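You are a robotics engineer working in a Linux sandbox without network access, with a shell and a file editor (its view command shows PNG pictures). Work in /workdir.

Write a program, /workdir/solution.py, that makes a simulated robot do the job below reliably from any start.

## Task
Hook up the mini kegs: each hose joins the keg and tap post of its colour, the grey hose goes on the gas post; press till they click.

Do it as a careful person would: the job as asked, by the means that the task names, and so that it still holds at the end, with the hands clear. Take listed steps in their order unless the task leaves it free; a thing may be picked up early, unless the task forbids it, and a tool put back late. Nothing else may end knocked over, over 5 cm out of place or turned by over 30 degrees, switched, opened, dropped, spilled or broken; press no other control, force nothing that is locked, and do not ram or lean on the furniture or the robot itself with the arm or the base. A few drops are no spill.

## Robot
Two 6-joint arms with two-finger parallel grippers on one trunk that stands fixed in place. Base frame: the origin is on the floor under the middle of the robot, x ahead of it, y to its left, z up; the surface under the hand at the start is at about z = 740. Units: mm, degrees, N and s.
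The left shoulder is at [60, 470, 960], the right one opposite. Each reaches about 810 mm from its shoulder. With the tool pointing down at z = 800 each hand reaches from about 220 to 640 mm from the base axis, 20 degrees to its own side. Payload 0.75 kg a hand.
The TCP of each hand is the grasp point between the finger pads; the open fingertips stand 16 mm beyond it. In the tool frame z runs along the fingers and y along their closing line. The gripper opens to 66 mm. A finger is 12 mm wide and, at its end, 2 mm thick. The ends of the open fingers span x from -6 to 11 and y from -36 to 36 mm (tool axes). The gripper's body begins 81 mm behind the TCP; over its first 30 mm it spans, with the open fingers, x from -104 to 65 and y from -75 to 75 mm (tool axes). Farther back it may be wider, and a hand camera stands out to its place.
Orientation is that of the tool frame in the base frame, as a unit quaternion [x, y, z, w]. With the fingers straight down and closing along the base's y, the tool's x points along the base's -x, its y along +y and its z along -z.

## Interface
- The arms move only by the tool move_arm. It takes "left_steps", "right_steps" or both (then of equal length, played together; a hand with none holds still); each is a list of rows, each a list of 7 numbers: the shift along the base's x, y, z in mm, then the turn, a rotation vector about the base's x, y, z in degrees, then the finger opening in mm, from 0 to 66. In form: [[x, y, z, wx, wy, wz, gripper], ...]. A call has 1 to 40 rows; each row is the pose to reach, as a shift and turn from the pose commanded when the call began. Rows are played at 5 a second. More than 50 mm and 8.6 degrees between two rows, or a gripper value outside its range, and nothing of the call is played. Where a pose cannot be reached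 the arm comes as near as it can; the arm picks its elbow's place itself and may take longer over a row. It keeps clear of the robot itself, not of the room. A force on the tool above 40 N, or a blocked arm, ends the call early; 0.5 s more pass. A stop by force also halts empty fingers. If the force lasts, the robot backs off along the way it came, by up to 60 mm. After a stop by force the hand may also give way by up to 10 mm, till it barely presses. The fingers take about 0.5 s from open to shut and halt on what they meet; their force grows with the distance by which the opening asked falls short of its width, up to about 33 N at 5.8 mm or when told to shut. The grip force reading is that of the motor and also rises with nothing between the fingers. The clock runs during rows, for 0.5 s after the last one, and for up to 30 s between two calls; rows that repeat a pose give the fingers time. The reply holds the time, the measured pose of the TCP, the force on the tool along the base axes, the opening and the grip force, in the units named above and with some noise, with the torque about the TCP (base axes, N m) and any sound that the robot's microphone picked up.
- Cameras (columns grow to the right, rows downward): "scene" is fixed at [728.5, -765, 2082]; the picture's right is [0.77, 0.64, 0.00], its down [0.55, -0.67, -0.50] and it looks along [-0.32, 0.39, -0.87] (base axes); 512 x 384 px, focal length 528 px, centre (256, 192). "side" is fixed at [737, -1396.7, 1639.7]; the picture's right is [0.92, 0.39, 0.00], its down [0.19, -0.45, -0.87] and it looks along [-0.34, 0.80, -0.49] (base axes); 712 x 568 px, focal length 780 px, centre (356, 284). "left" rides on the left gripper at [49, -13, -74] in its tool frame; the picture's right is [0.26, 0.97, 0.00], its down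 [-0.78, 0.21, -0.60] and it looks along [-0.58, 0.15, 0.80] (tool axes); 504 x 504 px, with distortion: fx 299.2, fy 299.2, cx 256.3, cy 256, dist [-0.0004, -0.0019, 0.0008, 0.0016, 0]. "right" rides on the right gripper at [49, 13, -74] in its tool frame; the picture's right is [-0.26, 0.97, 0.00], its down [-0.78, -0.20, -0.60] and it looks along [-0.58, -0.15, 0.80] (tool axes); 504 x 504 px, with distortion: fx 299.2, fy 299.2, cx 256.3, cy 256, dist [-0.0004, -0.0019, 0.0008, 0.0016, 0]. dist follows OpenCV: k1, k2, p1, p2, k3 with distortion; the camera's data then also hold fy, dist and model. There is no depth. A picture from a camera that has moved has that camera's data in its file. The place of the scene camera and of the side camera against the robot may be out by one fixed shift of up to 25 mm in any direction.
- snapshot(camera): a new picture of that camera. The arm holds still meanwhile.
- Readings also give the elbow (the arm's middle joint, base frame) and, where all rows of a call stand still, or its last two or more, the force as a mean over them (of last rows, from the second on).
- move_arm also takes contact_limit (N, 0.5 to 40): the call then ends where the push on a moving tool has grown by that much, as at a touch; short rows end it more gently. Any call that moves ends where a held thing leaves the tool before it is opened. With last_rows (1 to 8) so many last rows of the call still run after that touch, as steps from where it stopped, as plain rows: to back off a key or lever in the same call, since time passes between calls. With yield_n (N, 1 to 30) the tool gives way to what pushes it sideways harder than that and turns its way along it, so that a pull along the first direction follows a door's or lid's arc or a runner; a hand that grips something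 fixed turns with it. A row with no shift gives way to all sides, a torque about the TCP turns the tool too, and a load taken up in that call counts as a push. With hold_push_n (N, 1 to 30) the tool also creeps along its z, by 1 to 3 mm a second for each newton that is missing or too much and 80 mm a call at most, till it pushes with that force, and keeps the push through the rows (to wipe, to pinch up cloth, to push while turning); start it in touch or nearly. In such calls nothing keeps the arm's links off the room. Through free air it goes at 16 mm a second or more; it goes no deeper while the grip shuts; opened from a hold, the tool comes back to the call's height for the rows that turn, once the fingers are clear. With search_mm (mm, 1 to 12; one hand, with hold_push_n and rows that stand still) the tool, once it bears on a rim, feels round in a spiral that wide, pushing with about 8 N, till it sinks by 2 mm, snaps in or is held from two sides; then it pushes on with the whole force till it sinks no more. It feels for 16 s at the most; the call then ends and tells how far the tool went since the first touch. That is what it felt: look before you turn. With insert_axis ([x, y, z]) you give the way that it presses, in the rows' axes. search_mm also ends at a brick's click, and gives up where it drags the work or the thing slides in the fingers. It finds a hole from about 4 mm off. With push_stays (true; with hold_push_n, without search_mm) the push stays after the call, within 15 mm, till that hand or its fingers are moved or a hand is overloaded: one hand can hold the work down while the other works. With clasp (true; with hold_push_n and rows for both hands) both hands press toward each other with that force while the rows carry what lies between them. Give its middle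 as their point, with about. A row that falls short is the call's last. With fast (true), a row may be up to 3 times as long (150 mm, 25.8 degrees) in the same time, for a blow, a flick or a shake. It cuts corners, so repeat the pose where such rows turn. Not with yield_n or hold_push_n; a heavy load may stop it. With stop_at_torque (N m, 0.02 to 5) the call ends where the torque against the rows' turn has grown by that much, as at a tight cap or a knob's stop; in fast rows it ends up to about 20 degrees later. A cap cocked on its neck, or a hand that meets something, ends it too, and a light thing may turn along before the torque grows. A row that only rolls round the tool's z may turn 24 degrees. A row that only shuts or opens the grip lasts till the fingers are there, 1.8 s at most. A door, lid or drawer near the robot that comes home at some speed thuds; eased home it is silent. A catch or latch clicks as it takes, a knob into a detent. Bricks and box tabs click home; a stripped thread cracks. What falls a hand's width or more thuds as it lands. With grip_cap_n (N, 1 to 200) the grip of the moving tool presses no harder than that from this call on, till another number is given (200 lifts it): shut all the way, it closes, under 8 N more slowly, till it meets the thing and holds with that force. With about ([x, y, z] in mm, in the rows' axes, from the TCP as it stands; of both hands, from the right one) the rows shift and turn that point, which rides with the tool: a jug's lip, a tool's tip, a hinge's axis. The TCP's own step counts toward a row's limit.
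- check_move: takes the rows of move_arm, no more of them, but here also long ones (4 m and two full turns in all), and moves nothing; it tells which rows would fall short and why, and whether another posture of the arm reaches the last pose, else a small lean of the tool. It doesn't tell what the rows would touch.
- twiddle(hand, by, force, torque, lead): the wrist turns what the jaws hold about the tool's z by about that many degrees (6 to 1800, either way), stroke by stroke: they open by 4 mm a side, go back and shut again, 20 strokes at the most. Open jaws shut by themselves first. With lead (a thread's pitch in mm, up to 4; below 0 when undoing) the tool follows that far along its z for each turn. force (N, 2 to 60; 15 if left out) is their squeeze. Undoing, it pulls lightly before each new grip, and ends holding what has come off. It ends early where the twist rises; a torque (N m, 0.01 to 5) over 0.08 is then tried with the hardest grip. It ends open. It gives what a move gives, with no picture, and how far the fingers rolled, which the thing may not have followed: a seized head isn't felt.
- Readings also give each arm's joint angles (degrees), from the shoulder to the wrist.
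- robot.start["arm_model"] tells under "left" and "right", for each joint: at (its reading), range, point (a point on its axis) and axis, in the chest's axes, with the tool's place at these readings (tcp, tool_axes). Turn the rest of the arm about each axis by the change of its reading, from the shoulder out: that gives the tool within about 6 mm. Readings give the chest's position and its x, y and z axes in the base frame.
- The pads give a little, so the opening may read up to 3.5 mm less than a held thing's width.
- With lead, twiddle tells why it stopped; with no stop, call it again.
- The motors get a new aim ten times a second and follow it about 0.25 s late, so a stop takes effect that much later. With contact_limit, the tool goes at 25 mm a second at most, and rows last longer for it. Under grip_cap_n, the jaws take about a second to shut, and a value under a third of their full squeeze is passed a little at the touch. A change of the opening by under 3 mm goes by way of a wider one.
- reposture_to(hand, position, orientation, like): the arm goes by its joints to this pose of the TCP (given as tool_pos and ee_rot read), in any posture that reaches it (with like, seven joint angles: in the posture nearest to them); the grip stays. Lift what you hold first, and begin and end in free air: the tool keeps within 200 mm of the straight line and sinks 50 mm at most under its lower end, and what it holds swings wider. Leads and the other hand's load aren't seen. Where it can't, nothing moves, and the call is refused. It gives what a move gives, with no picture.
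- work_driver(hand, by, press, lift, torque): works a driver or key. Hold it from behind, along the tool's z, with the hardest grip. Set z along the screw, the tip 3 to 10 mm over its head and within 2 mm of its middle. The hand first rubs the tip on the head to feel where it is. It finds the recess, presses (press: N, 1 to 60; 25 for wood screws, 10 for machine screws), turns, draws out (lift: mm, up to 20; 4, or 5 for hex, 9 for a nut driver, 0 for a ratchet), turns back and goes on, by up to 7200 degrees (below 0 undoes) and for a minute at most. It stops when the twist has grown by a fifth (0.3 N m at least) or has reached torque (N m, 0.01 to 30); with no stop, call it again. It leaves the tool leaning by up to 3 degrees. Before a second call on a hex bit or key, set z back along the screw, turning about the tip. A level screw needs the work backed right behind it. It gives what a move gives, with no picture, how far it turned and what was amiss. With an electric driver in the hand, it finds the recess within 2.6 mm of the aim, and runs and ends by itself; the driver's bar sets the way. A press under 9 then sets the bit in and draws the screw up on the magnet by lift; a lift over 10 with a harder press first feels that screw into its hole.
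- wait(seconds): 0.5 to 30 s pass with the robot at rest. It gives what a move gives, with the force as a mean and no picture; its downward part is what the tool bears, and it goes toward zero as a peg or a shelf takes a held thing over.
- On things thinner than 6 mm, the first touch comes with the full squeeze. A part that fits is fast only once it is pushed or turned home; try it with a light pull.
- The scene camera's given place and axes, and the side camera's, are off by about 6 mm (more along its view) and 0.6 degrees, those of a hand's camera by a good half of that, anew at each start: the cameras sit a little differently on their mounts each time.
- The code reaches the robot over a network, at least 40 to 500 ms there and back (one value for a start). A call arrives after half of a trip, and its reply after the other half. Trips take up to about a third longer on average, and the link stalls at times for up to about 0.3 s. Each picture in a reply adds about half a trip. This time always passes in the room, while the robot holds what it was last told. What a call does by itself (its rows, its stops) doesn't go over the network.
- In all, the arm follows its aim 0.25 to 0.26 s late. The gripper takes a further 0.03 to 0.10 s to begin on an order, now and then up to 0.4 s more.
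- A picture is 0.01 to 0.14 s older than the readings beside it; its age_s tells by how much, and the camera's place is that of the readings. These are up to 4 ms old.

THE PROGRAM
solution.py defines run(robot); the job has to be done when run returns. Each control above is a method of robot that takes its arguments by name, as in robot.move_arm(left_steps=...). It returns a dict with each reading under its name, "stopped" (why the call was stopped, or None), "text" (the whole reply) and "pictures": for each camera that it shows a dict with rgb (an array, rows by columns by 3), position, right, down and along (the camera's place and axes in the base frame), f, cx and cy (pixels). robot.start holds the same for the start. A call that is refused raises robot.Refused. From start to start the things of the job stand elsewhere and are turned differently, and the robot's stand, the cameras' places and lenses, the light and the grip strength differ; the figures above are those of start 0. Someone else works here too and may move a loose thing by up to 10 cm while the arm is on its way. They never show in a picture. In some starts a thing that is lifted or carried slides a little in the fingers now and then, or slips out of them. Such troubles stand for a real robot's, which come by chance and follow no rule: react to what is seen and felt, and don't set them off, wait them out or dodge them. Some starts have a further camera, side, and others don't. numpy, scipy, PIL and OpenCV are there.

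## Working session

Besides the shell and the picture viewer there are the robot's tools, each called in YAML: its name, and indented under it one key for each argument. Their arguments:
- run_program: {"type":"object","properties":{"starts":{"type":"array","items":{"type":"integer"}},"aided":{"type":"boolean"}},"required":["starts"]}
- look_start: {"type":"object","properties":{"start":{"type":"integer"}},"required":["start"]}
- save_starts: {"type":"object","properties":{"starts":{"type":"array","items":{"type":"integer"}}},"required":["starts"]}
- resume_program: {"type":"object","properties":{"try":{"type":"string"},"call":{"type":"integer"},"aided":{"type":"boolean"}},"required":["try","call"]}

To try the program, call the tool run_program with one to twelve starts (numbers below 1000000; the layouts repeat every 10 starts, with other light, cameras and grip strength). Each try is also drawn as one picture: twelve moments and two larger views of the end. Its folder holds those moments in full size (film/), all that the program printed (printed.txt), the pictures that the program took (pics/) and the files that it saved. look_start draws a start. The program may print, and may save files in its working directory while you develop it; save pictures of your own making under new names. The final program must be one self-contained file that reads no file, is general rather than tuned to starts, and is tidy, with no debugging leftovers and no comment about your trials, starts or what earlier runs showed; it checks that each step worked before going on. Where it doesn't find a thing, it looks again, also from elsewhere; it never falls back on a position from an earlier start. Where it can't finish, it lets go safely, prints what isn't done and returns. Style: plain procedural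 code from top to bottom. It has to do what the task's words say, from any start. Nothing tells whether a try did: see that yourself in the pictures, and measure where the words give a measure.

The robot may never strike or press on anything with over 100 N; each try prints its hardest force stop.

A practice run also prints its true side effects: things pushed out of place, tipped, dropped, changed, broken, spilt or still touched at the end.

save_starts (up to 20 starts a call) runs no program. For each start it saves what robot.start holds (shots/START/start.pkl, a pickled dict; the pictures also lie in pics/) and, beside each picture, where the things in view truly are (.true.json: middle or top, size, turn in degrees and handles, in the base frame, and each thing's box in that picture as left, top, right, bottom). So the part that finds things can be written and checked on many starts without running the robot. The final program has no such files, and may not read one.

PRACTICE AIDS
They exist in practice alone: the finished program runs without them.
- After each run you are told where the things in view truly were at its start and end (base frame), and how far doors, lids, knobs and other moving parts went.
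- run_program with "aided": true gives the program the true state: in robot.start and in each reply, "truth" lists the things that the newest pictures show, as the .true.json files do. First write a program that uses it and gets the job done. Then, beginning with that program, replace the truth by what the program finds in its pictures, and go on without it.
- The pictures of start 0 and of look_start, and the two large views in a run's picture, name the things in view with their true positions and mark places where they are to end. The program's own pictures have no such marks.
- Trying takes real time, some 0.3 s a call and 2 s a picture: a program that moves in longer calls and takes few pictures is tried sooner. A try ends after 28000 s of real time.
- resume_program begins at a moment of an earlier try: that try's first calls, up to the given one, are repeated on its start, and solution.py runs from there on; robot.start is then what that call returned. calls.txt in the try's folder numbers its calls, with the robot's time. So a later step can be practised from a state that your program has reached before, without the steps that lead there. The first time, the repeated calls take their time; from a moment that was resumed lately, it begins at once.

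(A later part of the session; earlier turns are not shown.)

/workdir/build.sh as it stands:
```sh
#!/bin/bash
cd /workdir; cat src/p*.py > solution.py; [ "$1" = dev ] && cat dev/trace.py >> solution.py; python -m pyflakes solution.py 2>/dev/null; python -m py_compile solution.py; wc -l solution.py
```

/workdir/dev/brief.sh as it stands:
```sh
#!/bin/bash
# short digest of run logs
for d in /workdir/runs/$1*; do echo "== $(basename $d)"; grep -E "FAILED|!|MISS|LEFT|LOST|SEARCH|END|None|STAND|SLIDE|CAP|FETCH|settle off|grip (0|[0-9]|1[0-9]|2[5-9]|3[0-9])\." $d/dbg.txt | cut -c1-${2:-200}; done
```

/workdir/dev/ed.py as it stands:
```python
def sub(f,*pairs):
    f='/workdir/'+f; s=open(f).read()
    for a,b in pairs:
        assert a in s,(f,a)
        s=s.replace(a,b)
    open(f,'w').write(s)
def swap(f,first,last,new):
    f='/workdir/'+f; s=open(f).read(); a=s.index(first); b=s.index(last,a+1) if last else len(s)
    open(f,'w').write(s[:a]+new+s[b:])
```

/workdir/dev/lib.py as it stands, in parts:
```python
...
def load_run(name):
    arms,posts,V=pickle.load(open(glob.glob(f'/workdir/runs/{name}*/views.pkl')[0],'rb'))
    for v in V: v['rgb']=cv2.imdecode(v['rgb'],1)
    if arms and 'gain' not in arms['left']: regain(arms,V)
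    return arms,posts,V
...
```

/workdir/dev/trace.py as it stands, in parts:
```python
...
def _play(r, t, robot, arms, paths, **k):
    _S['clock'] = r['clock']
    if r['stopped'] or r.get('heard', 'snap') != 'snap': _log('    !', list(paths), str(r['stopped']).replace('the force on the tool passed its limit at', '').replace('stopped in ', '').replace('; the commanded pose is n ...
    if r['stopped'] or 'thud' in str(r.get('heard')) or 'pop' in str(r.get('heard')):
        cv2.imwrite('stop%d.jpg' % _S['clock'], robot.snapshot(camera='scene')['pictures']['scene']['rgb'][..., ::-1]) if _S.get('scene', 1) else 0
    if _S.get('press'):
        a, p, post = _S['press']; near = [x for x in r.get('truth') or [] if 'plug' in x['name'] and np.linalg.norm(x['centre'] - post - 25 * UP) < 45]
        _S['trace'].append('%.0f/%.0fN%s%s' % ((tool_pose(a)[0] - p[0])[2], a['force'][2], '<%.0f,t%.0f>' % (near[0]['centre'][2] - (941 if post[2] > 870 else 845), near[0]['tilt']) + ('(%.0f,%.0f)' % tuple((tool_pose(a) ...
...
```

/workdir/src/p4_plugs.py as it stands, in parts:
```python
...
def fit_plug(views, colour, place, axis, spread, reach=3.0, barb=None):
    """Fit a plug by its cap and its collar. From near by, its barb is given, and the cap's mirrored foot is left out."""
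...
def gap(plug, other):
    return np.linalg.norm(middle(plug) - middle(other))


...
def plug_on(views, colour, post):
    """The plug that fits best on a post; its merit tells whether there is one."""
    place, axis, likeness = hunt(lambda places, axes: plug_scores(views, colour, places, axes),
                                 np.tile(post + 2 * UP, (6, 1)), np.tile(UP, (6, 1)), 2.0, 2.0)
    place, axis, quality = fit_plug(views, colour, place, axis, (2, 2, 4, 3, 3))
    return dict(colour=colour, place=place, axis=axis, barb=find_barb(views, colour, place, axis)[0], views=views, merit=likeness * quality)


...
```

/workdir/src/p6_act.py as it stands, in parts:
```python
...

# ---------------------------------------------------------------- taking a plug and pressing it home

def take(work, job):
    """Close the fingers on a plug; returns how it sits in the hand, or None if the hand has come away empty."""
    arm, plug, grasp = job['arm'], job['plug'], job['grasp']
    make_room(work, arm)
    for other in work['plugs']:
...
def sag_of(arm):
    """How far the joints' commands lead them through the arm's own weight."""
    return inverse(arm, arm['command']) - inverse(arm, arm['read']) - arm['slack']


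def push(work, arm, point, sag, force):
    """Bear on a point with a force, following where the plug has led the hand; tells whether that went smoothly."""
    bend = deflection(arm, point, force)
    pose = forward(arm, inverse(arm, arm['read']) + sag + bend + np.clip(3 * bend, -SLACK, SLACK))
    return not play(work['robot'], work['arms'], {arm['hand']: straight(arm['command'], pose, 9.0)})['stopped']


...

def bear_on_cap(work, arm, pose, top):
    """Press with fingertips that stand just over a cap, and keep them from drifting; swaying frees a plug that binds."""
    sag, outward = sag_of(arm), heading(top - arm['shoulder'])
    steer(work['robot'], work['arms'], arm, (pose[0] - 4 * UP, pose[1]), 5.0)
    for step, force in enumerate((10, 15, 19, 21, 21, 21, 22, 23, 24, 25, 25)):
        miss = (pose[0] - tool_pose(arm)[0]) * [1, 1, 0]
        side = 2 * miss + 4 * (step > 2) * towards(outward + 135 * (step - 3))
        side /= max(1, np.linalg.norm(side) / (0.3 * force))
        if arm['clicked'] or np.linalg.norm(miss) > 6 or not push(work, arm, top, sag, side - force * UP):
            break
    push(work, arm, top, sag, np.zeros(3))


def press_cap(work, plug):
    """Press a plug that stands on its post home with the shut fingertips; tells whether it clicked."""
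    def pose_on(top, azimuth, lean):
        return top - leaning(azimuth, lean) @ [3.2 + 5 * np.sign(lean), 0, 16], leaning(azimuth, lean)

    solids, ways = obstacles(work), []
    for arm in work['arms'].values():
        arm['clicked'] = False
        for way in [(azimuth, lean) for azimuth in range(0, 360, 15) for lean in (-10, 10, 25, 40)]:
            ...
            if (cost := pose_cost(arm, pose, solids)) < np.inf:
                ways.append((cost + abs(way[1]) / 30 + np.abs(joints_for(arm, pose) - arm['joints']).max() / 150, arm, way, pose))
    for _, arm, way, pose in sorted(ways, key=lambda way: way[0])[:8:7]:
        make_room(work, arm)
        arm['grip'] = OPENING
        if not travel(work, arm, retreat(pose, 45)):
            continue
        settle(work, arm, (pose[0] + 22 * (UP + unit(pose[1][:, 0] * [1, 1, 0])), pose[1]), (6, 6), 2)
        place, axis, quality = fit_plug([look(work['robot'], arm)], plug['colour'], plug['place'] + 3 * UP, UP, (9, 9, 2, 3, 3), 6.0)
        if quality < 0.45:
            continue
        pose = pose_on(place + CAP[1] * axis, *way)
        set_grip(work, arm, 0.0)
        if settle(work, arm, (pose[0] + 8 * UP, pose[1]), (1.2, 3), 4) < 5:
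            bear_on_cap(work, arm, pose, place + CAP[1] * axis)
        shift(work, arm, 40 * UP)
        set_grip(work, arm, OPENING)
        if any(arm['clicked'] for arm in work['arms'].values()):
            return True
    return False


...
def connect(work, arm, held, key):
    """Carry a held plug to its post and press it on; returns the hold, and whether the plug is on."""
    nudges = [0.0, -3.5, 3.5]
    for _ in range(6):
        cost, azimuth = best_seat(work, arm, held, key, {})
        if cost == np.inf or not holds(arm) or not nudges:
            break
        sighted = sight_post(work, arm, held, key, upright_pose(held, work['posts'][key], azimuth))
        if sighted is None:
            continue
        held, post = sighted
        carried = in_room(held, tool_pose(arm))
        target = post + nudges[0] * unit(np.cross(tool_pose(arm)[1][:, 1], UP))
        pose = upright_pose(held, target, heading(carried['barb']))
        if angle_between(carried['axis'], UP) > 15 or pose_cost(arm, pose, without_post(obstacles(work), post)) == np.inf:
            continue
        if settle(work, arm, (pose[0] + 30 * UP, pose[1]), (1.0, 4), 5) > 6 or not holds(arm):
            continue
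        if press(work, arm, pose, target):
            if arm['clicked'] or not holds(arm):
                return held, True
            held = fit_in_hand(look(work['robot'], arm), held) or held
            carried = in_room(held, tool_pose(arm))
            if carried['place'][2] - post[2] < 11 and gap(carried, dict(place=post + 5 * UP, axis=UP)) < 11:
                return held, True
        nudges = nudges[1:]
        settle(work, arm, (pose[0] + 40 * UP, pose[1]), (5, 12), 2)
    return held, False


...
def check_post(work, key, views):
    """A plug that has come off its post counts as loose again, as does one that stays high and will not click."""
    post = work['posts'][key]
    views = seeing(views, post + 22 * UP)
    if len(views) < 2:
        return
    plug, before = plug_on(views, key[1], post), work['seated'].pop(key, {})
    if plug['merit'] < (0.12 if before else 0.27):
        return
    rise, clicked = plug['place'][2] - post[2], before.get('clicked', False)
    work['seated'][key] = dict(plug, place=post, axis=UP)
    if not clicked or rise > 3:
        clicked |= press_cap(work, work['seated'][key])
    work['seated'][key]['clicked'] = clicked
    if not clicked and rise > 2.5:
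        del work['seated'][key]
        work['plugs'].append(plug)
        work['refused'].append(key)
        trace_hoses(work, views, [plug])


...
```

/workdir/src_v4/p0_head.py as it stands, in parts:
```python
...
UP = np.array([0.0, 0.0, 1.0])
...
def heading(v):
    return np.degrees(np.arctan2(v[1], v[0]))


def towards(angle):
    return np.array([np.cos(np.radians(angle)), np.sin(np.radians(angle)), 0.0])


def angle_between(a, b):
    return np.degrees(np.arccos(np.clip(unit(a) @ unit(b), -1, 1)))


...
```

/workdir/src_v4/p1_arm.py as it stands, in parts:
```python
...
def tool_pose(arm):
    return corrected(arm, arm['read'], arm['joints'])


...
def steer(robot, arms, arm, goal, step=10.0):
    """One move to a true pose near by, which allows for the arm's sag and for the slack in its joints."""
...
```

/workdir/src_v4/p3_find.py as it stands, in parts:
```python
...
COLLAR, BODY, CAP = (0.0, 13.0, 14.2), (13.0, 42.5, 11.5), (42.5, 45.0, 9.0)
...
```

View /workdir/v/a.png

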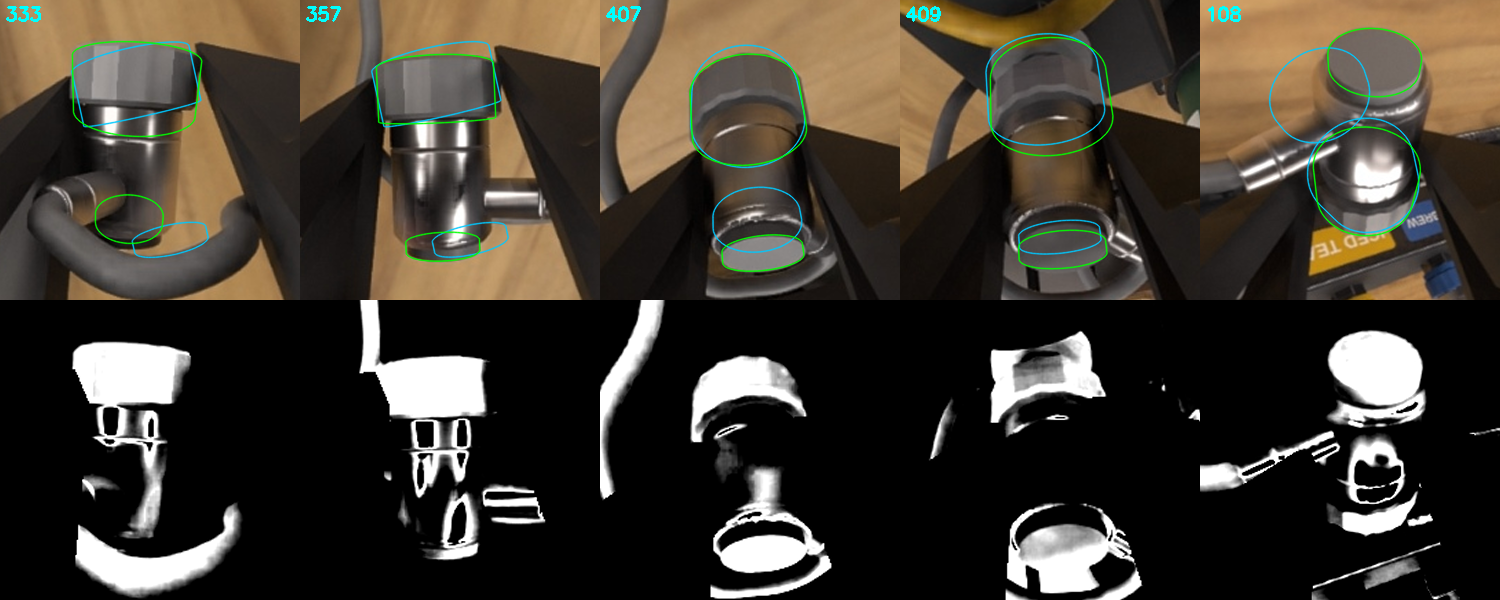

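```bash
cd /workdir && python - <<'E'
import sys; sys.path.insert(0,'dev')
from ed import *
swap('src/p6_act.py','def bear_on_cap','def press_cap','''def bear_on_cap(work, arm, pose, top, barb):
    """Press with fingertips that stand just over a cap. The hose tips a plug towards its barb: push against that, and sway."""
    sag = sag_of(arm)
    steer(work['robot'], work['arms'], arm, (pose[0] - 4 * UP, pose[1]), 5.0)
    for step, (force, sway) in enumerate(CAP_PUSHES):
        miss = (pose[0] - tool_pose(arm)[0]) * [1, 1, 0]
        side = miss + min(0.1 * (step + 1), 0.35) * force * towards(heading(-barb) + sway)
        side /= max(1, np.linalg.norm(side) / (0.42 * force))
        if arm['clicked'] or np.linalg.norm(miss) > 7 or not push(work, arm, top, sag, side - force * UP):
            break
    push(work, arm, top, sag, np.zeros(3))


''')
sub('src/p6_act.py',
("""# ---------------------------------------------------------------- taking a plug and pressing it home
""","""# ---------------------------------------------------------------- taking a plug and pressing it home

# The force of each push on a plug's cap, and how far it is swayed from its usual side.
CAP_PUSHES = [(10, 0), (16, 0), (20, 0), (22, 0), (22, 70), (23, -70), (24, 0), (24, 140), (25, -140), (25, 0)]

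"""),
("""UP, (9, 9, 2, 3, 3), 6.0)
        if quality < 0.45:
            continue
        pose = pose_on(place + CAP[1] * axis, *way)
""","""UP, (9, 9, 3, 6, 6), 6.0)
        if quality < 0.33:
            continue
        top = place + CAP[1] * axis - 2.5 * plug['barb'] * [1, 1, 0]
        pose = pose_on(top, *way)
"""),
("bear_on_cap(work, arm, pose, place + CAP[1] * axis)","bear_on_cap(work, arm, pose, top, plug['barb'])"),
("""            if carried['place'][2] - post[2] < 11 and gap(carried, dict(place=post + 5 * UP, axis=UP)) < 11:
""","""            if (carried['place'][2] - post[2] < 11 and gap(carried, dict(place=post + 5 * UP, axis=UP)) < 11
                    and angle_between(carried['axis'], UP) < 13):
"""),
('''"""A plug that has come off its post counts as loose again, as does one that stays high and will not click."""''',
 '''"""A plug that has come off its post counts as loose again, as does one that will not click and sits badly or has failed before."""'''),
("""    work['seated'][key] = dict(plug, place=post, axis=UP)
    if not clicked or rise > 3:""","""    work['seated'][key] = dict(plug, place=post, axis=UP, checked=True)
    if not clicked or rise > 3:"""),
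("""    if not clicked and rise > 2.5:
""","""    if not clicked and (rise > 2.5 or plug['merit'] < 0.3 or angle_between(plug['axis'], UP) > 5 or 'checked' in before):
"""))
sub('src/p4_plugs.py',
("""np.tile(post + 2 * UP, (6, 1)), np.tile(UP, (6, 1)), 2.0, 2.0)
    place, axis, quality = fit_plug(views, colour, place, axis, (2, 2, 4, 3, 3))""",
"""post + np.arange(0, 12, 2)[:, None] * UP, np.tile(UP, (6, 1)), 2.0, 4.0)
    place, axis, quality = fit_plug(views, colour, place, axis, (3, 3, 4, 5, 5))"""))
sub('dev/trace.py',("""    _S['clock'] = r['clock']
""","""    _S['clock'] = r['clock']
    if r['clock'] > 2100: raise RuntimeError('dev clock cap')
"""))
E
cat > dev/t49.py <<'E'
exec(open('/workdir/dev/lib.py').read())
import re
for run in sys.argv[1:]:
    d=glob.glob(f'/workdir/runs/{run}*')[0]
    arms,posts,V=load_run(run)
    for l in open(d+'/dbg.txt'):
        m=re.match(r'\s*(\d+)\s+on (\w+) \[\s*(-?\d+)\s+(-?\d+)\s+(\d+)\] \[([\d, ]+)\] (.*)',l)
        if not m: continue
        p=np.array([int(m[i]) for i in (3,4,5)]); key=min(posts,key=lambda k:np.linalg.norm(posts[k]-p))
        vs=[V[int(n)] for n in m[6].split(',')]
        r=plug_on(vs,key[1],posts[key])
        tr=[x for x in vs[-1]['truth'] or [] if 'plug' in x['name'] and np.linalg.norm(x['centre']-posts[key]-25*UP)<30]
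        print(m[1],key,m[7],'->',r['place']-posts[key],'t%.0f m%.2f'%(angle_between(r['axis'],UP),r['merit']),['%.0f t%.0f'%(x['centre'][2]-(941 if key[0]=='keg' else 845),x['tilt']) for x in tr])
E
python dev/t49.py 044_start130 044_start140 043_start137
```

```text
679 ('tap', 'red') [1.1 1.5 6. ] t8 m0.38 -> [1.5 1.  6. ] t9 m0.43 ['6 t10']
866 ('tap', 'red') [0.9 0.6 3.5] t4 m0.53 -> [0.9 0.6 3.5] t4 m0.52 ['5 t3']
1143 ('tap', 'red') [0.6 0.2 2.4] t3 m0.49 -> [0.4 0.2 2.4] t3 m0.47 ['4 t4']
1436 ('tap', 'yellow') [-0.1  0.2 -2. ] t3 m0.10 -> [-0.4  0.6 -1.9] t7 m0.09 []
1619 ('tap', 'yellow') [-0.2  0.  -2.9] t4 m0.10 -> [-0.4  0.1 -2.7] t6 m0.10 []
2399 ('tap', 'yellow') [1.1 2.4 6.1] t9 m0.36 -> [ 0.1 -0.8  6. ] t9 m0.39 ['7 t10']
2697 ('tap', 'yellow') [ 0.8 -0.1 -1.7] t2 m0.52 -> [ 0.8 -0.1 -1.5] t2 m0.51 ['0 t2']
2717 ('tap', 'blue') [ 0.8  0.3 -1. ] t1 m0.57 -> [ 0.8  0.4 -0.9] t1 m0.56 ['0 t1']
2717 ('tap', 'red') [1.8 0.8 4.5] t7 m0.41 -> [1.8 0.9 4.6] t7 m0.40 ['6 t7']
2748 ('keg', 'red') [-1.1 -0.4  0.3] t1 m0.54 -> [-1.3 -0.3  0.3] t1 m0.54 ['0 t1']
2768 ('keg', 'yellow') [-1.5  0.6  2.2] t1 m0.55 -> [-1.5  0.7  1.8] t1 m0.54 ['1 t1']
2779 ('keg', 'blue') [-0.  -0.5 -1.1] t1 m0.57 -> [-0.1 -0.5 -1.1] t1 m0.55 ['0 t1']
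2933 ('tap', 'grey') [0.7 1.4 0.8] t7 m0.20 -> [1.2 3.5 6.8] t11 m0.25 ['10 t18']
2988 ('tap', 'grey') [ 0.7  0.5 -0.1] t4 m0.24 -> [-0.1 -1.   7. ] t13 m0.33 ['8 t13']
2998 ('tap', 'yellow') [ 0.7  0.1 -1.4] t2 m0.54 -> [ 0.8  0.  -1.5] t1 m0.52 ['0 t2']
3009 ('tap', 'blue') [ 0.8  0.2 -1.4] t1 m0.62 -> [ 0.9  0.2 -1.4] t1 m0.60 ['0 t1']
3009 ('tap', 'red') [ 1.6  0.4 -1.9] t3 m0.48 -> [ 1.6  0.5 -1.9] t3 m0.46 ['0 t3']
3016 ('keg', 'red') [-0.9 -0.8  0.7] t1 m0.57 -> [-1.1 -0.6  0.8] t1 m0.59 ['0 t1']
3037 ('keg', 'yellow') [-1.3  0.3  2.2] t1 m0.54 -> [-1.2  0.3  2.1] t1 m0.53 ['1 t1']
3048 ('keg', 'blue') [-0.1 -0.6 -1. ] t1 m0.56 -> [-0.2 -0.5 -1.2] t0 m0.54 ['0 t1']
306 ('keg', 'yellow') [-0.7  0.2 -1.6] t4 m0.52 -> [-0.7  0.2 -1.5] t4 m0.52 ['1 t4']
1006 ('tap', 'grey') [ 0.9 -0.1 -3.5] t3 m0.33 -> [ 0.8 -0.2 -3.5] t3 m0.34 ['0 t0']
1006 ('tap', 'yellow') [ 1.5 -0.4 -2.1] t2 m0.40 -> [ 1.6 -0.4 -2. ] t2 m0.39 ['0 t2']
1016 ('tap', 'blue') [-0.6 -0.2 -1.3] t2 m0.47 -> [-0.2 -0.2 -1.5] t1 m0.47 ['0 t1']
1016 ('tap', 'red') [ 1.8  0.5 -1.2] t3 m0.37 -> [ 1.6  0.5 -1.3] t2 m0.35 ['0 t2']
1022 ('keg', 'red') [-0.3 -0.6 -0. ] t2 m0.56 -> [-0.3 -0.6  0.1] t2 m0.56 ['0 t2']
1042 ('keg', 'yellow') [-1.1  0.2 -1.6] t1 m0.54 -> [-1.2  0.3 -1.5] t3 m0.60 ['0 t1']
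1051 ('keg', 'blue') [-0.3 -0.2 -1.3] t1 m0.52 -> [-0.3 -0.1 -1.4] t1 m0.48 ['0 t1']
560 ('keg', 'red') [-0.7 -0.5  0.7] t1 m0.50 -> [-0.9 -0.4  0.5] t1 m0.50 ['0 t1']
939 ('tap', 'grey') [ 0.4  0.3 -1.8] t1 m0.41 -> [ 0.6  0.5 -0.9] t0 m0.39 ['1 t0']
939 ('tap', 'yellow') [ 1.1  0.3 -0.6] t2 m0.57 -> [ 1.3  0.4 -0.6] t3 m0.56 ['0 t2']
959 ('tap', 'blue') [ 0.6  0.4 -1.7] t1 m0.58 -> [ 0.6  0.4 -2. ] t1 m0.56 ['0 t0']
959 ('tap', 'red') [ 1.2  0.6 -0.6] t3 m0.44 -> [ 1.2  0.5 -0.2] t4 m0.41 ['1 t3']
966 ('keg', 'red') [-0.7 -0.2 -0.6] t1 m0.52 -> [-0.8 -0.2 -0.3] t1 m0.55 ['0 t0']
1034 ('keg', 'yellow') [-1.2  0.3  1.6] t0 m0.55 -> [-1.   0.3  1.6] t0 m0.55 ['0 t0']
1089 ('keg', 'blue') [ 0.3 -0.3  0.9] t3 m0.53 -> [ 0.  -0.4  0.9] t4 m0.52 ['1 t2']
```

```bash
cd /workdir && grep -l " pop " runs/*/dbg.txt | tr '\n' ' '; python - <<'E'
import sys; sys.path.insert(0,'dev')
from ed import *
sub('src/p6_act.py',("        clicked |= press_cap(work, work['seated'][key])","        clicked = press_cap(work, work['seated'][key])"))
E
./build.sh dev && python -c "import ast;ast.parse(open('solution.py').read())"
```

```text
runs/021_start121/dbg.txt runs/021_start122/dbg.txt runs/021_start123/dbg.txt runs/023_start126/dbg.txt runs/025_start136/dbg.txt 1956 solution.py
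```

run_program:
  starts: [143,144,145,146,150]
  aided: true

```text
start 143: the program ran to its end; ended at 1194 s after 626 calls; force stops 0; side effects: none; picture: runs/045_start143/film.png
truly, at the start (base frame, mm): yellow hose middle [311.0, -130.0, 754.0]; yellow hose plug middle [306.0, 178.0, 763.0], turned -32.0 degrees; yellow hose plug middle [312.0, -382.0, 762.0], turned 38.0 degrees; red hose middle [356.0, 92.0, 754.0]; red hose plug middle [305.0, 346.0, 762.0], turned -95.0 degrees; red hose plug middle [462.0, -202.0, 763.0], turned -153.0 degrees; blue hose middle [422.0, 4.0, 757.0]; blue hose plug middle [358.0, 289.0, 763.0], turned 79.0 degrees; blue hose plug middle [450.0, -257.0, 762.0], turned 5.0 degrees; grey gas hose middle [463.0, -397.0, 816.0]; grey hose plug middle [452.0, -301.0, 762.0], turned -123.0 degrees
truly, at the end (base frame, mm): yellow hose middle [435.0, -127.0, 849.0]; yellow hose plug middle [530.0, 89.0, 941.0], turned -80.0 degrees; yellow hose plug middle [534.0, -305.0, 845.0], turned -170.0 degrees; red hose middle [513.0, -90.0, 848.0]; red hose plug middle [535.0, -45.0, 941.0], turned 2.0 degrees; red hose plug middle [534.0, -174.0, 845.0], turned -14.0 degrees; blue hose middle [496.0, -31.0, 856.0]; blue hose plug middle [535.0, 215.0, 941.0], turned 3.0 degrees; blue hose plug middle [539.0, -237.0, 845.0], turned 125.0 degrees; grey gas hose middle [487.0, -439.0, 834.0]; grey hose plug middle [531.0, -378.0, 845.0], turned -123.0 degrees
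All plugs have clicked home.

start 144: the program ran to its end; ended at 1324 s after 658 calls; force stops 0; side effects: none; picture: runs/045_start144/film.png
truly, at the start (base frame, mm): yellow hose middle [371.0, -222.0, 752.0]; yellow hose plug middle [455.0, -46.0, 762.0], turned 162.0 degrees; yellow hose plug middle [276.0, -471.0, 762.0], turned 81.0 degrees; red hose middle [350.0, -154.0, 751.0]; red hose plug middle [367.0, 143.0, 762.0], turned 7.0 degrees; red hose plug middle [362.0, -413.0, 762.0], turned -113.0 degrees; blue hose middle [391.0, -193.0, 749.0]; blue hose plug middle [422.0, 79.0, 762.0], turned -40.0 degrees; blue hose plug middle [423.0, -475.0, 763.0], turned -151.0 degrees; grey gas hose middle [477.0, -480.0, 819.0]; grey hose plug middle [457.0, -389.0, 762.0], turned -150.0 degrees
truly, at the end (base frame, mm): yellow hose middle [468.0, -198.0, 819.0]; yellow hose plug middle [531.0, -12.0, 941.0], turned -59.0 degrees; yellow hose plug middle [531.0, -408.0, 845.0], turned -120.0 degrees; red hose middle [473.0, -218.0, 852.0]; red hose plug middle [530.0, -139.0, 941.0], turned -101.0 degrees; red hose plug middle [537.0, -267.0, 845.0], turned 151.0 degrees; blue hose middle [445.0, -110.0, 864.0]; blue hose plug middle [530.0, 120.0, 941.0], turned -90.0 degrees; blue hose plug middle [530.0, -340.0, 845.0], turned -91.0 degrees; grey gas hose middle [509.0, -511.0, 842.0]; grey hose plug middle [530.0, -480.0, 845.0], turned -90.0 degrees
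All plugs have clicked home.

start 145: the program ran to its end; ended at 1419 s after 766 calls; force stops 0; side effects: none; picture: runs/045_start145/film.png
truly, at the start (base frame, mm): yellow hose middle [280.0, -115.0, 749.0]; yellow hose plug middle [311.0, 178.0, 762.0], turned 25.0 degrees; yellow hose plug middle [304.0, -378.0, 762.0], turned -109.0 degrees; red hose middle [395.0, -34.0, 751.0]; red hose plug middle [372.0, 247.0, 762.0], turned 90.0 degrees; red hose plug middle [408.0, -287.0, 762.0], turned -42.0 degrees; blue hose middle [455.0, 59.0, 753.0]; blue hose plug middle [358.0, 290.0, 762.0], turned 101.0 degrees; blue hose plug middle [450.0, -248.0, 762.0], turned 178.0 degrees; grey gas hose middle [519.0, -472.0, 801.0]; grey hose plug middle [425.0, -395.0, 762.0], turned 100.0 degrees
truly, at the end (base frame, mm): yellow hose middle [429.0, -116.0, 844.0]; yellow hose plug middle [530.0, 89.0, 941.0], turned -73.0 degrees; yellow hose plug middle [531.0, -311.0, 845.0], turned -73.0 degrees; red hose middle [443.0, -87.0, 828.0]; red hose plug middle [537.0, -45.0, 941.0], turned 19.0 degrees; red hose plug middle [532.0, -174.0, 845.0], turned -40.0 degrees; blue hose middle [447.0, -30.0, 847.0]; blue hose plug middle [533.0, 216.0, 941.0], turned -39.0 degrees; blue hose plug middle [530.0, -240.0, 845.0], turned -87.0 degrees; grey gas hose middle [484.0, -478.0, 835.0]; grey hose plug middle [532.0, -384.0, 845.0], turned -30.0 degrees
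red keg: not hooked up

start 146: the program ran to its end; ended at 895 s after 483 calls; force stops 0; side effects: none; picture: runs/045_start146/film.png
truly, at the start (base frame, mm): yellow hose middle [293.0, 34.0, 754.0]; yellow hose plug middle [305.0, 286.0, 762.0], turned -137.0 degrees; yellow hose plug middle [354.0, -250.0, 762.0], turned -97.0 degrees; red hose middle [398.0, 120.0, 750.0]; red hose plug middle [413.0, 376.0, 762.0], turned 120.0 degrees; red hose plug middle [418.0, -134.0, 762.0], turned -40.0 degrees; blue hose middle [415.0, 36.0, 761.0]; blue hose plug middle [425.0, 285.0, 762.0], turned -149.0 degrees; blue hose plug middle [427.0, -273.0, 763.0], turned 165.0 degrees; grey gas hose middle [407.0, -320.0, 846.0]; grey hose plug middle [297.0, -253.0, 763.0], turned -96.0 degrees
truly, at the end (base frame, mm): yellow hose middle [485.0, 8.0, 860.0]; yellow hose plug middle [533.0, 185.0, 940.0], turned -20.0 degrees; yellow hose plug middle [530.0, -212.0, 845.0], turned -70.0 degrees; red hose middle [484.0, 22.0, 857.0]; red hose plug middle [534.0, 55.0, 941.0], turned -3.0 degrees; red hose plug middle [537.0, -67.0, 846.0], turned 141.0 degrees; blue hose middle [473.0, 97.0, 869.0]; blue hose plug middle [533.0, 324.0, 941.0], turned -155.0 degrees; blue hose plug middle [530.0, -140.0, 845.0], turned -95.0 degrees; grey gas hose middle [561.0, -299.0, 876.0]; grey hose plug middle [535.0, -285.0, 845.0], turned -1.0 degrees
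All plugs have clicked home.

start 150: the program ran to its end; ended at 1632 s after 949 calls; force stops 7, the hardest at 46 N; side effects: keg hose yellow is still touched; keg hose yellow a does not stay where it was left; picture: runs/045_start150/film.png
truly, at the start (base frame, mm): yellow hose middle [305.0, -104.0, 753.0]; yellow hose plug middle [301.0, 207.0, 763.0], turned -25.0 degrees; yellow hose plug middle [304.0, -352.0, 763.0], turned 31.0 degrees; red hose middle [299.0, 1.0, 757.0]; red hose plug middle [313.0, 250.0, 762.0], turned -124.0 degrees; red hose plug middle [320.0, -308.0, 763.0], turned 160.0 degrees; blue hose middle [407.0, -65.0, 752.0]; blue hose plug middle [379.0, 185.0, 762.0], turned 120.0 degrees; blue hose plug middle [377.0, -372.0, 764.0], turned 159.0 degrees; grey gas hose middle [432.0, -476.0, 806.0]; grey hose plug middle [347.0, -365.0, 766.0], turned 57.0 degrees
truly, at the end (base frame, mm): yellow hose middle [320.0, 336.0, 1008.0]; yellow hose plug middle [296.0, 488.0, 928.0], turned 38.0 degrees; yellow hose plug middle [367.0, 134.0, 855.0], turned 142.0 degrees; red hose middle [414.0, 8.0, 884.0]; red hose plug middle [481.0, -42.0, 941.0], turned -67.0 degrees; red hose plug middle [483.0, -165.0, 845.0], turned -158.0 degrees; blue hose middle [423.0, 57.0, 879.0]; blue hose plug middle [481.0, 223.0, 942.0], turned -128.0 degrees; blue hose plug middle [483.0, -235.0, 845.0], turned -159.0 degrees; grey gas hose middle [453.0, -473.0, 826.0]; grey hose plug middle [484.0, -385.0, 845.0], turned -11.0 degrees
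blue keg: not hooked up; yellow keg: not hooked up; yellow tap: not hooked up
```

```bash
cd /workdir; dev/brief.sh 045_start14 170 | cut -c1-170
```

```text
== 045_start143
 173 JOB 1.9s STAND tap grey right (27, 15, 165, 0) 4.5 gre[ 453 -309  761] t1 b147 m0.27 
 212   LEFT gre[ 398 -446  762] t0 b2 m0.00
 308 SEARCHED
 398   CAP True -0/15N<4,t3>(0,-1) -3/20N<2,t4>(0,1) -3/26N<2,t5>(0,1) -3/30N<2,t5>(-0,1) -3/25N<2,t6>(-1,2) -4/22N<0,t1>(2,-1)* -4/-1N<0,t0>(2,-2) l [ 2.  -2.4]|
 527   CAP True -1/9N<4,t3>(1,2) -1/19N<3,t2>(2,1) -6/19N<-1,t0>(4,1)* -6/2N<-1,t0>(4,1) l [3.6 1. ]|
 615   CAP True 0/14N<5,t3>(1,2) -1/21N<4,t4>(0,3) -1/24N<4,t4>(0,3) -1/24N<4,t4>(0,3) -3/26N<1,t5>(-1,2) -4/22N<0,t3>(0,0)* -4/-2N<0,t1>(1,0) r [0.8 0.4]|
 695 JOB 0.8s STAND tap red right (7, 90, 0, 0) 12.0 red[ 477 -165  755] t89 b99 m0.45 
 711   grip 29.0
 727   LEFT red[ 387 -221  754] t95 b-75 m0.00
 755   grip 29.8
 780   settle off [ 2.7  3.6 11.7] (5, 12)
 796   LEFT red[ 322 -321  754] t100 b132 m0.00
 829   grip 29.5
 870   LEFT red[ 369 -289  756] t104 b156 m0.00
 898   grip 28.5
 921   settle off [ 3.   1.7 11.5] (5, 12)
 935   LEFT red[ 329 -204  754] t100 b125 m0.00
 950 JOB 0.7s FETCH tap red right (array([ 297. , -168.7,  768.6]), np.float64(847.9764048657631), array([ 346.6, -172.6,  775.6])) 10.0 red[ 322 -209  754] t95 b110 m0.6
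 961   grip 4.9
 977  FETCHED ('tap', 'red') right 10.0 hidden None at [ 297.  -168.7  768.6] lean 15 top 848 [ 346.6 -172.6  775.6] [ 17.7 -22.9 -26. ]
1001   grip 29.2
1051   CAP True -1/11N<5,t2>(1,2) -3/16N<4,t3>(0,3) -6/18N<0,t3>(1,3)* -5/0N<0,t3>(2,3) r [2.2 2.9]|
1120   CAP True -5/10N<1,t3>(2,-0) -5/17N<1,t3>(2,-0) -7/18N<0,t0>(5,-1)* -6/-2N<0,t0>(5,-1) r [ 4.5 -1.2]|
1194 END real 1394s pics 178 seated 7
== 045_start144
 196 JOB 2.5s STAND tap grey right (27, 15, 195, 0) 5.7 gre[ 462 -394  761] t1 b120 m0.25 
 234   LEFT gre[ 365 -560  763] t5 b-130 m0.00
 324   CAP True -3/13N<3,t1>(1,0) -7/16N<0,t2>(1,-1)* -7/4N<0,t1>(1,-1) r [ 1.2 -1.2]|
 350   grip 29.4
 371   LEFT yel[ 368 -111  765] t0 b-148 m0.00
 460 SEARCHED
 590   CAP True -1/15N<2,t2>(2,-0) -2/14N<1,t3>(1,0) -4/19N<0,t3>(2,-0)* -3/-3N<0,t2>(2,-0) l [ 2.3 -0.3]|
 640   CAP False 
 671   CAP False 
 707   settle off [0.9 2.4 4.1] (1.5, 1.2)
 710   take FAILED
 797   CAP True -0/14N<4,t2>(2,0) -0/18N<4,t3>(2,-1) -3/21N<1,t4>(2,-2) -3/23N<1,t4>(2,-2) -4/23N<0,t2>(2,0)* -4/-1N<0,t1>(2,0) r [1.7 0.5]|
 815   travel FAILED [ 320. -440. 1020.] [ 323.2 -431.2 1054.9]
 867   CAP False 
 867 SEARCHED
 902   grip 5.1
 942  FETCHED ('keg', 'yellow') right 12.3 hidden 7.0 at [494.  -40.4 972.3] lean 40 top 1066 [ 366.9 -238.8  777.7] [ -0.3  28.8 -29.5]
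 978   grip 28.9
1024   LEFT red[ 391 -304  755] t90 b-108 m0.00
1072   grip 29.2
1123   CAP True -3/13N<2,t2>(1,1) -4/17N<2,t4>(-0,-1) -5/20N<2,t5>(-0,-1) -5/20N<2,t6>(-1,-1) -6/22N<1,t3>(1,-1)* -5/-1N<0,t3>(2,-1) r [ 1.7 -0.6]|
1324 END real 1356s pics 203 seated 7
== 045_start145
 176 JOB 2.2s STAND tap grey right (26, 0, 0, 0) 3.9 gre[ 416 -395  762] t1 b8 m0.25 
 201   LEFT gre[ 399 -461  763] t0 b1 m0.00
 268   settle off [ 1.7 -2.1  1.6] (1.5, 1.2)
 463   settle off [-0.5 -0.4  5.6] (1.2, 3)
 467   CAP False -1/12N<5,t4>(1,1) -2/18N<5,t4>(0,0) -2/19N<4,t5>(-0,0) -2/20N<4,t5>(-1,-1) -2/22N<4,t7>(-2,-2) -3/19N<3,t6>(-2,-2) -2/20N<3,t6>(-2,-2) -3/24N<3,t7>(-2,-4
 509   CAP True -1/15N<2,t3>(3,0) -1/17N<2,t4>(1,1) -1/19N<2,t5>(1,1) -2/20N<1,t5>(1,1) -2/24N<1,t6>(0,0) -2/25N<1,t6>(1,0) -3/24N<0,t4>(2,0)* -2/1N<0,t3>(2,0) r [2.1 0.3
 697   hand #93 open22.9 None
 749   CAP False 5/16N<7,t15>(2,-1) 4/24N<7,t15>(2,-1) 4/25N<7,t14>(3,-2) 4/22N<7,t13>(4,-1) 1/22N<4,t7>(10,7) 1/-1N<5,t3>(10,6) l [9.8 6. ]| -1/8N<4,t4>(-0,0) -2/19N<4,t
 785   CAP True -1/10N<1,t4>(-0,-2) -1/19N<1,t4>(0,-2) -2/16N<1,t5>(0,-2) -2/18N<1,t5>(0,-1) -2/24N<1,t6>(-0,-1) -2/27N<1,t6>(0,-1) -3/27N<0,t3>(0,-2)* -2/-2N<0,t3>(1,-2)
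 927   CAP False -1/12N<0,t3>(-2,1) -1/18N<0,t3>(-2,1) -1/15N<0,t3>(-3,1) -1/19N<0,t3>(-3,1) -1/22N<0,t3>(-4,-0) -1/19N<0,t3>(-5,-0) -1/20N<0,t3>(-5,-0) -1/26N<0,t4>(-5,-
1052   CAP False -1/11N<0,t0>(2,3) -1/14N<0,t0>(1,3) -1/19N<0,t0>(2,3) -1/18N<0,t0>(2,3) -0/20N<0,t1>(0,3) -1/22N<0,t1>(0,3) -0/25N<0,t1>(0,3) -1/24N<0,t1>(-0,2) -1/24N<0
1052 SEARCHED
1157   CAP False -1/11N<0,t0>(1,2) -1/16N<0,t0>(1,2) -1/22N<0,t0>(1,2) -1/22N<0,t0>(1,2) -1/25N<0,t1>(0,2) -1/24N<0,t1>(1,2) -1/24N<0,t0>(1,2) -0/24N<0,t1>(-1,1) -0/23N<0
1283     ! ['left'] out of reach None  [ 523.1  -25.7 1007.4] 0.0
1285   CAP False -1/8N<0,t0>(-1,-1) -1/17N<0,t0>(-2,-1) -1/21N<0,t0>(-2,-1) -1/24N<0,t0>(-2,-1) -1/23N<0,t0>(-2,-1) -1/22N<0,t0>(-2,-1) -1/24N<0,t0>(-1,-1) -1/26N<0,t2>(-
1285 SEARCHED
1390   CAP False -1/10N<0,t0>(-1,1) -1/17N<0,t0>(-1,1) -1/22N<0,t1>(-1,1) -1/26N<0,t1>(-1,1) -1/25N<0,t1>(-2,1) -1/23N<0,t1>(-2,1) -1/25N<0,t1>(-2,1) -1/26N<0,t2>(-2,0) -
1419 END real 1317s pics 191 seated 6
== 045_start146
 143 JOB 1.4s SLIDE tap blue right (26, 0, 0, 0) 0.1 blu[ 431 -270  762] t1 b77 m0.49 [-69.6 -47.6   0. ]
 169   LEFT blu[ 363 -321  763] t1 b77 m0.00
 244 SEARCHED
 367   CAP True -1/11N<1,t2>(2,0) -2/17N<0,t2>(3,-0)* -2/3N<0,t1>(4,1) r [4.  0.9]|
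 456   CAP True -1/10N<3,t2>(1,-2) -2/15N<2,t3>(0,-3) -4/21N<2,t4>(1,-5) -4/19N<2,t5>(1,-5) -6/22N<0,t1>(3,-2)* -5/2N<0,t1>(3,-2) l [ 2.9 -2.3]|
 624   LOST yel[298 286 762] t0 b136 m0.00
 691   CAP True -4/16N<2,t4>(2,-0) -4/19N<2,t5>(1,1) -5/24N<2,t6>(1,1) -5/27N<2,t6>(1,1) -5/27N<2,t7>(1,1) -5/24N<2,t6>(2,1) -5/29N<2,t6>(3,1) -5/28N<2,t6>(1,2) -6/26N<0,
 781   settle off [1.9 0.5 1.6] (1.5, 1.2)
 782   grip 29.2
 895 END real 941s pics 152 seated 7
```

```bash
cd /workdir && awk '$1>=640 && $1<=1052' runs/045_start145/dbg.txt | cut -c1-260; echo; awk '$1>=595 && $1<=905' runs/045_start144/dbg.txt | cut -c1-220
```

```text
 650   refit #87 [ 0.3  0.6 -0.7] q0.94
 658   grip 22.9
 659   hand #88 open22.9 pad[ 1.1  0.3 27.7] lean30 roll0.5 q0.93
 666   hand #89 open22.9 pad[ 1.4  0.2 27.5] lean30 roll0.5 q0.85
 666   post [ 0.8 -0.9  0.3] q0.59
 678   PRESS ON b179 10/2N<10,t2> 6/8N<6,t2> 5/11N<5,t2> 5/13N<4,t2> 4/17N<4,t2> 4/18N<3,t3> 4/-4N<3,t3> [-0.7  0.5] n8
 678   hand #90 open22.9 pad[-2.6  1.2 32.1] lean51 roll1.2 q0.47
 683   hand #91 open22.9 pad[-2.7  0.8 31.7] lean51 roll1.6 q0.45
 683   post [0. 0. 0.] q0.00
 684   hand #92 open22.9 pad[-2.6  0.4 31.5] lean51 roll2.0 q0.56
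 684   post [ 1.2 -0.3  0.7] q0.66
 697   PRESS ON b-165 15/9N<18,t23> 5/10N<9,t14> 5/12N<9,t14> 4/14N<8,t14> 4/20N<8,t15> 3/21N<7,t16> 2/-1N<7,t16> [0.2 0.2] n8
 697   hand #93 open22.9 None
 705   refit #94 [-3.9  2.3  2.6] q0.58
 726   refit #95 [-3.1  3.8  3.3] q0.70
 749   CAP False 5/16N<7,t15>(2,-1) 4/24N<7,t15>(2,-1) 4/25N<7,t14>(3,-2) 4/22N<7,t13>(4,-1) 1/22N<4,t7>(10,7) 1/-1N<5,t3>(10,6) l [9.8 6. ]| -1/8N<4,t4>(-0,0) -2/19N<4,t5>(0,1) -2/20N<4,t5>(1,2) -2/18N<4,t5>(1,2) -3/20N<4,t7>(-1,4) -3/24N<3,t5>(-1,3) -3/28N<3
 757  on yellow [533  89 917] [96, 97] [-0.2  1.1  1.4] t3 m0.44
 764   refit #98 [-2.4  1.5  0.3] q0.86
 785   CAP True -1/10N<1,t4>(-0,-2) -1/19N<1,t4>(0,-2) -2/16N<1,t5>(0,-2) -2/18N<1,t5>(0,-1) -2/24N<1,t6>(-0,-1) -2/27N<1,t6>(0,-1) -3/27N<0,t3>(0,-2)* -2/-2N<0,t3>(1,-2) l [ 0.6 -2. ]|
 797  stock 0.2s [99, 100, 101] gre[ 397 -461  761] t0 b13 m0.39 | all 1
 797   hoses gre n38 lead-20 w-40 c20;
 797 JOB 1.0s SEAT tap grey right (26, 0, 0, 0) 0.4 gre[ 397 -461  761] t0 b13 m0.39 
 803   refit #102 [ 1.2 -0.4  0.4] q0.79
 808   grip 23.1
 809   hand #103 open23.1 pad[-2.4 -0.1 24.7] lean1 roll0.0 q0.83
 816   hand #104 open23.1 pad[-2.5 -0.1 24.2] lean1 roll0.1 q0.93
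 816   post [3.2 0.  0.8] q1.00
 827   PRESS ok b-120 5/10N<5,t1> 5/14N<5,t1> 4/18N<4,t1> -1/17N<0,t1>* -1/-2N<0,t1> [-1.1  0.8] n8
 846  on grey [ 529 -379  821] [105, 106, 107] [ 2.4 -0.1 -1.8] t3 m0.30
 846  on yellow [ 530 -310  821] [105, 106, 107] [ 1.8 -0.1 -1.6] t1 m0.48
 865  on blue [ 531 -240  821] [108, 109, 110] [ 1.4 -0.2 -0.8] t1 m0.49
 865  on red [ 532 -170  820] [108, 109, 110] [ 2.  -0.2 -1.7] t1 m0.39
 872  on red [534 -40 916] [111, 112] [ 1.3 -2.   3.5] t2 m0.48
 878   refit #113 [-2.3 -3.  -0.6] q0.91
 909   refit #114 [-2.6  3.9  0.6] q0.92
 927   CAP False -1/12N<0,t3>(-2,1) -1/18N<0,t3>(-2,1) -1/15N<0,t3>(-3,1) -1/19N<0,t3>(-3,1) -1/22N<0,t3>(-4,-0) -1/19N<0,t3>(-5,-0) -1/20N<0,t3>(-5,-0) -1/26N<0,t4>(-5,-1) -1/20N<0,t4>(-5,-2) -1/27N<0,t3>(-5,-1) -2/-0N<0,t3>(-7,-2) r [-7.4 -2.3]| -3/10N<0,t2>
 927   hoses red n41 lead-60 w-118 c38;
 939  on yellow [533  89 917] [115, 116] [-0.3  0.5  0.4] t2 m0.54
 946  on blue [533 219 917] [117, 118] [-0.7  1.6  0.7] t2 m0.61
 997  on red [534 -40 916] [119, 126, 130, 132, 137] [ 0.2  0.1 -0.5] t1 m0.59
1006   refit #139 [-2.5 -2.4 -1.5] q0.89
1038   refit #140 [-2.8  3.3  0.1] q0.94
1052   CAP False -1/11N<0,t0>(2,3) -1/14N<0,t0>(1,3) -1/19N<0,t0>(2,3) -1/18N<0,t0>(2,3) -0/20N<0,t1>(0,3) -1/22N<0,t1>(0,3) -0/25N<0,t1>(0,3) -1/24N<0,t1>(-0,2) -1/24N<0,t1>(-0,2) -0/24N<0,t1>(-0,2) 1/-0N<0,t1>(0,3) r [0.5 2.5]| -4/10N<0,t1>(-2,1) -7/20N<-1,t
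1052  stock 3.0s [136, 137, 138]  | all 0
1052 SEARCHED

 605  stock 0.9s [100, 101, 102] yel[ 358 -118  763] t1 b68 m0.60 | all 4
 605   hoses yel n41 lead34 w161 c453;
 605 JOB 1.7s SEAT keg yellow right (27, 30, 195, 0) 2.6 yel[ 358 -118  763] t1 b68 m0.60 
 610   refit #103 [ 0.  -0.2  0.5] q0.86
 614   grip 23.1
 616   hand #104 open23.1 pad[-0.  -0.4 27.5] lean30 roll0.5 q1.00
 623   hand #105 open23.1 pad[ 0.5 -0.3 28.4] lean31 roll0.5 q0.86
 623   post [-1.1 -0.3  0.5] q0.65
 631   PRESS ON b-150 11/2N<11,t3> 10/6N<11,t2> 10/4N<10,t3> 10/-1N<10,t3> [2.2 0.7] n5
 631   hand #106 open23.1 pad[ 0.7 -0.2 28.3] lean31 roll0.4 q0.84
 637   refit #107 [-3.1 -2.2  0. ] q0.15
 640   refit #108 [-1.8 -3.7 -0.5] q0.26
 640   CAP False 
 648  on yellow [537 -10 918] [109, 110] [ 0.3 -1.1 10.5] t3 m0.40
 661   refit #111 [-2.2  4.   3.3] q0.15
 671   refit #112 [-4.7 -0.4 -0. ] q0.24
 671   CAP False 
 671   hoses yel n41 lead20 w32 c14;
 688  stock 0.9s [113, 114, 115] red[370 148 762] t0 b-88 m0.61 | all 4
 688   hoses red n41 lead-3 w2 c40;
 688 JOB 2.3s SEAT keg red right (26, 45, 180, 0) 1.4 red[370 148 762] t0 b-88 m0.61 
 702   refit #116 [-2.5  0.5  1.1] q0.88
 707   settle off [0.9 2.4 4.1] (1.5, 1.2)
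 710   take FAILED
 728  stock 0.8s [117, 118, 119] red[370 149 762] t0 b-88 m0.60 | all 4
 728   hoses red n41 lead-2 w0 c41;
 728 JOB 2.4s SEAT keg red right (27, 30, 180, -24) 2.6 red[370 149 762] t0 b-88 m0.60 
 742   refit #120 [-2.3 -0.1  0.8] q0.77
 751   grip 23.1
 752   hand #121 open23.1 pad[ 1.3  0.7 35.9] lean31 roll-0.9 q0.82
 758   hand #122 open23.0 pad[ 1.2  0.5 36. ] lean31 roll-1.1 q0.68
 758   post [0. 0. 0.] q0.00
 761   hand #123 open23.0 pad[ 1.1  0.6 36.3] lean31 roll-1.1 q0.73
 761   post [-0.1  0.5  0.1] q0.62
 774   PRESS ON b-180 9/4N<9,t1> 5/11N<5,t1> 5/10N<5,t1> 4/12N<4,t4> 4/17N<4,t6> -1/16N<4,t6> -2/2N<4,t6> [-9.6 -1.2] n8
 774   hand #124 open22.9 pad[-5.6  1.2 31.2] lean29 roll-2.2 q0.76
 783   refit #125 [-1.   0.2  1.6] q0.79
 797   CAP True -0/14N<4,t2>(2,0) -0/18N<4,t3>(2,-1) -3/21N<1,t4>(2,-2) -3/23N<1,t4>(2,-2) -4/23N<0,t2>(2,0)* -4/-1N<0,t1>(2,0) r [1.7 0.5]|
 808  stock 2.1s [126, 127]  | all 2
 808   hoses
 815   travel FAILED [ 320. -440. 1020.] [ 323.2 -431.2 1054.9]
 855  on yellow [537 -10 918] [128, 139, 141, 146] [ 1.1  0.1 10.4] t5 m0.56
 864   refit #148 [-3.  -2.4 -0.2] q0.20
 867   refit #149 [-2.2 -4.1 -0.5] q0.26
 867   CAP False 
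 867   hoses yel n41 lead24 w24 c6;
 867  stock 4.0s [145, 146, 147] red[ 384 -405  754] t94 b-96 m0.67 | all 2
 867 SEARCHED
 888  stock 0.4s [150, 151, 152] red[ 384 -406  754] t95 b43 m0.64; gre[ 364 -563  761] t2 b-147 m0.36 | all 2
 888   hoses red n25 lead-15 w-34 c47;
 902   grip 5.1
```

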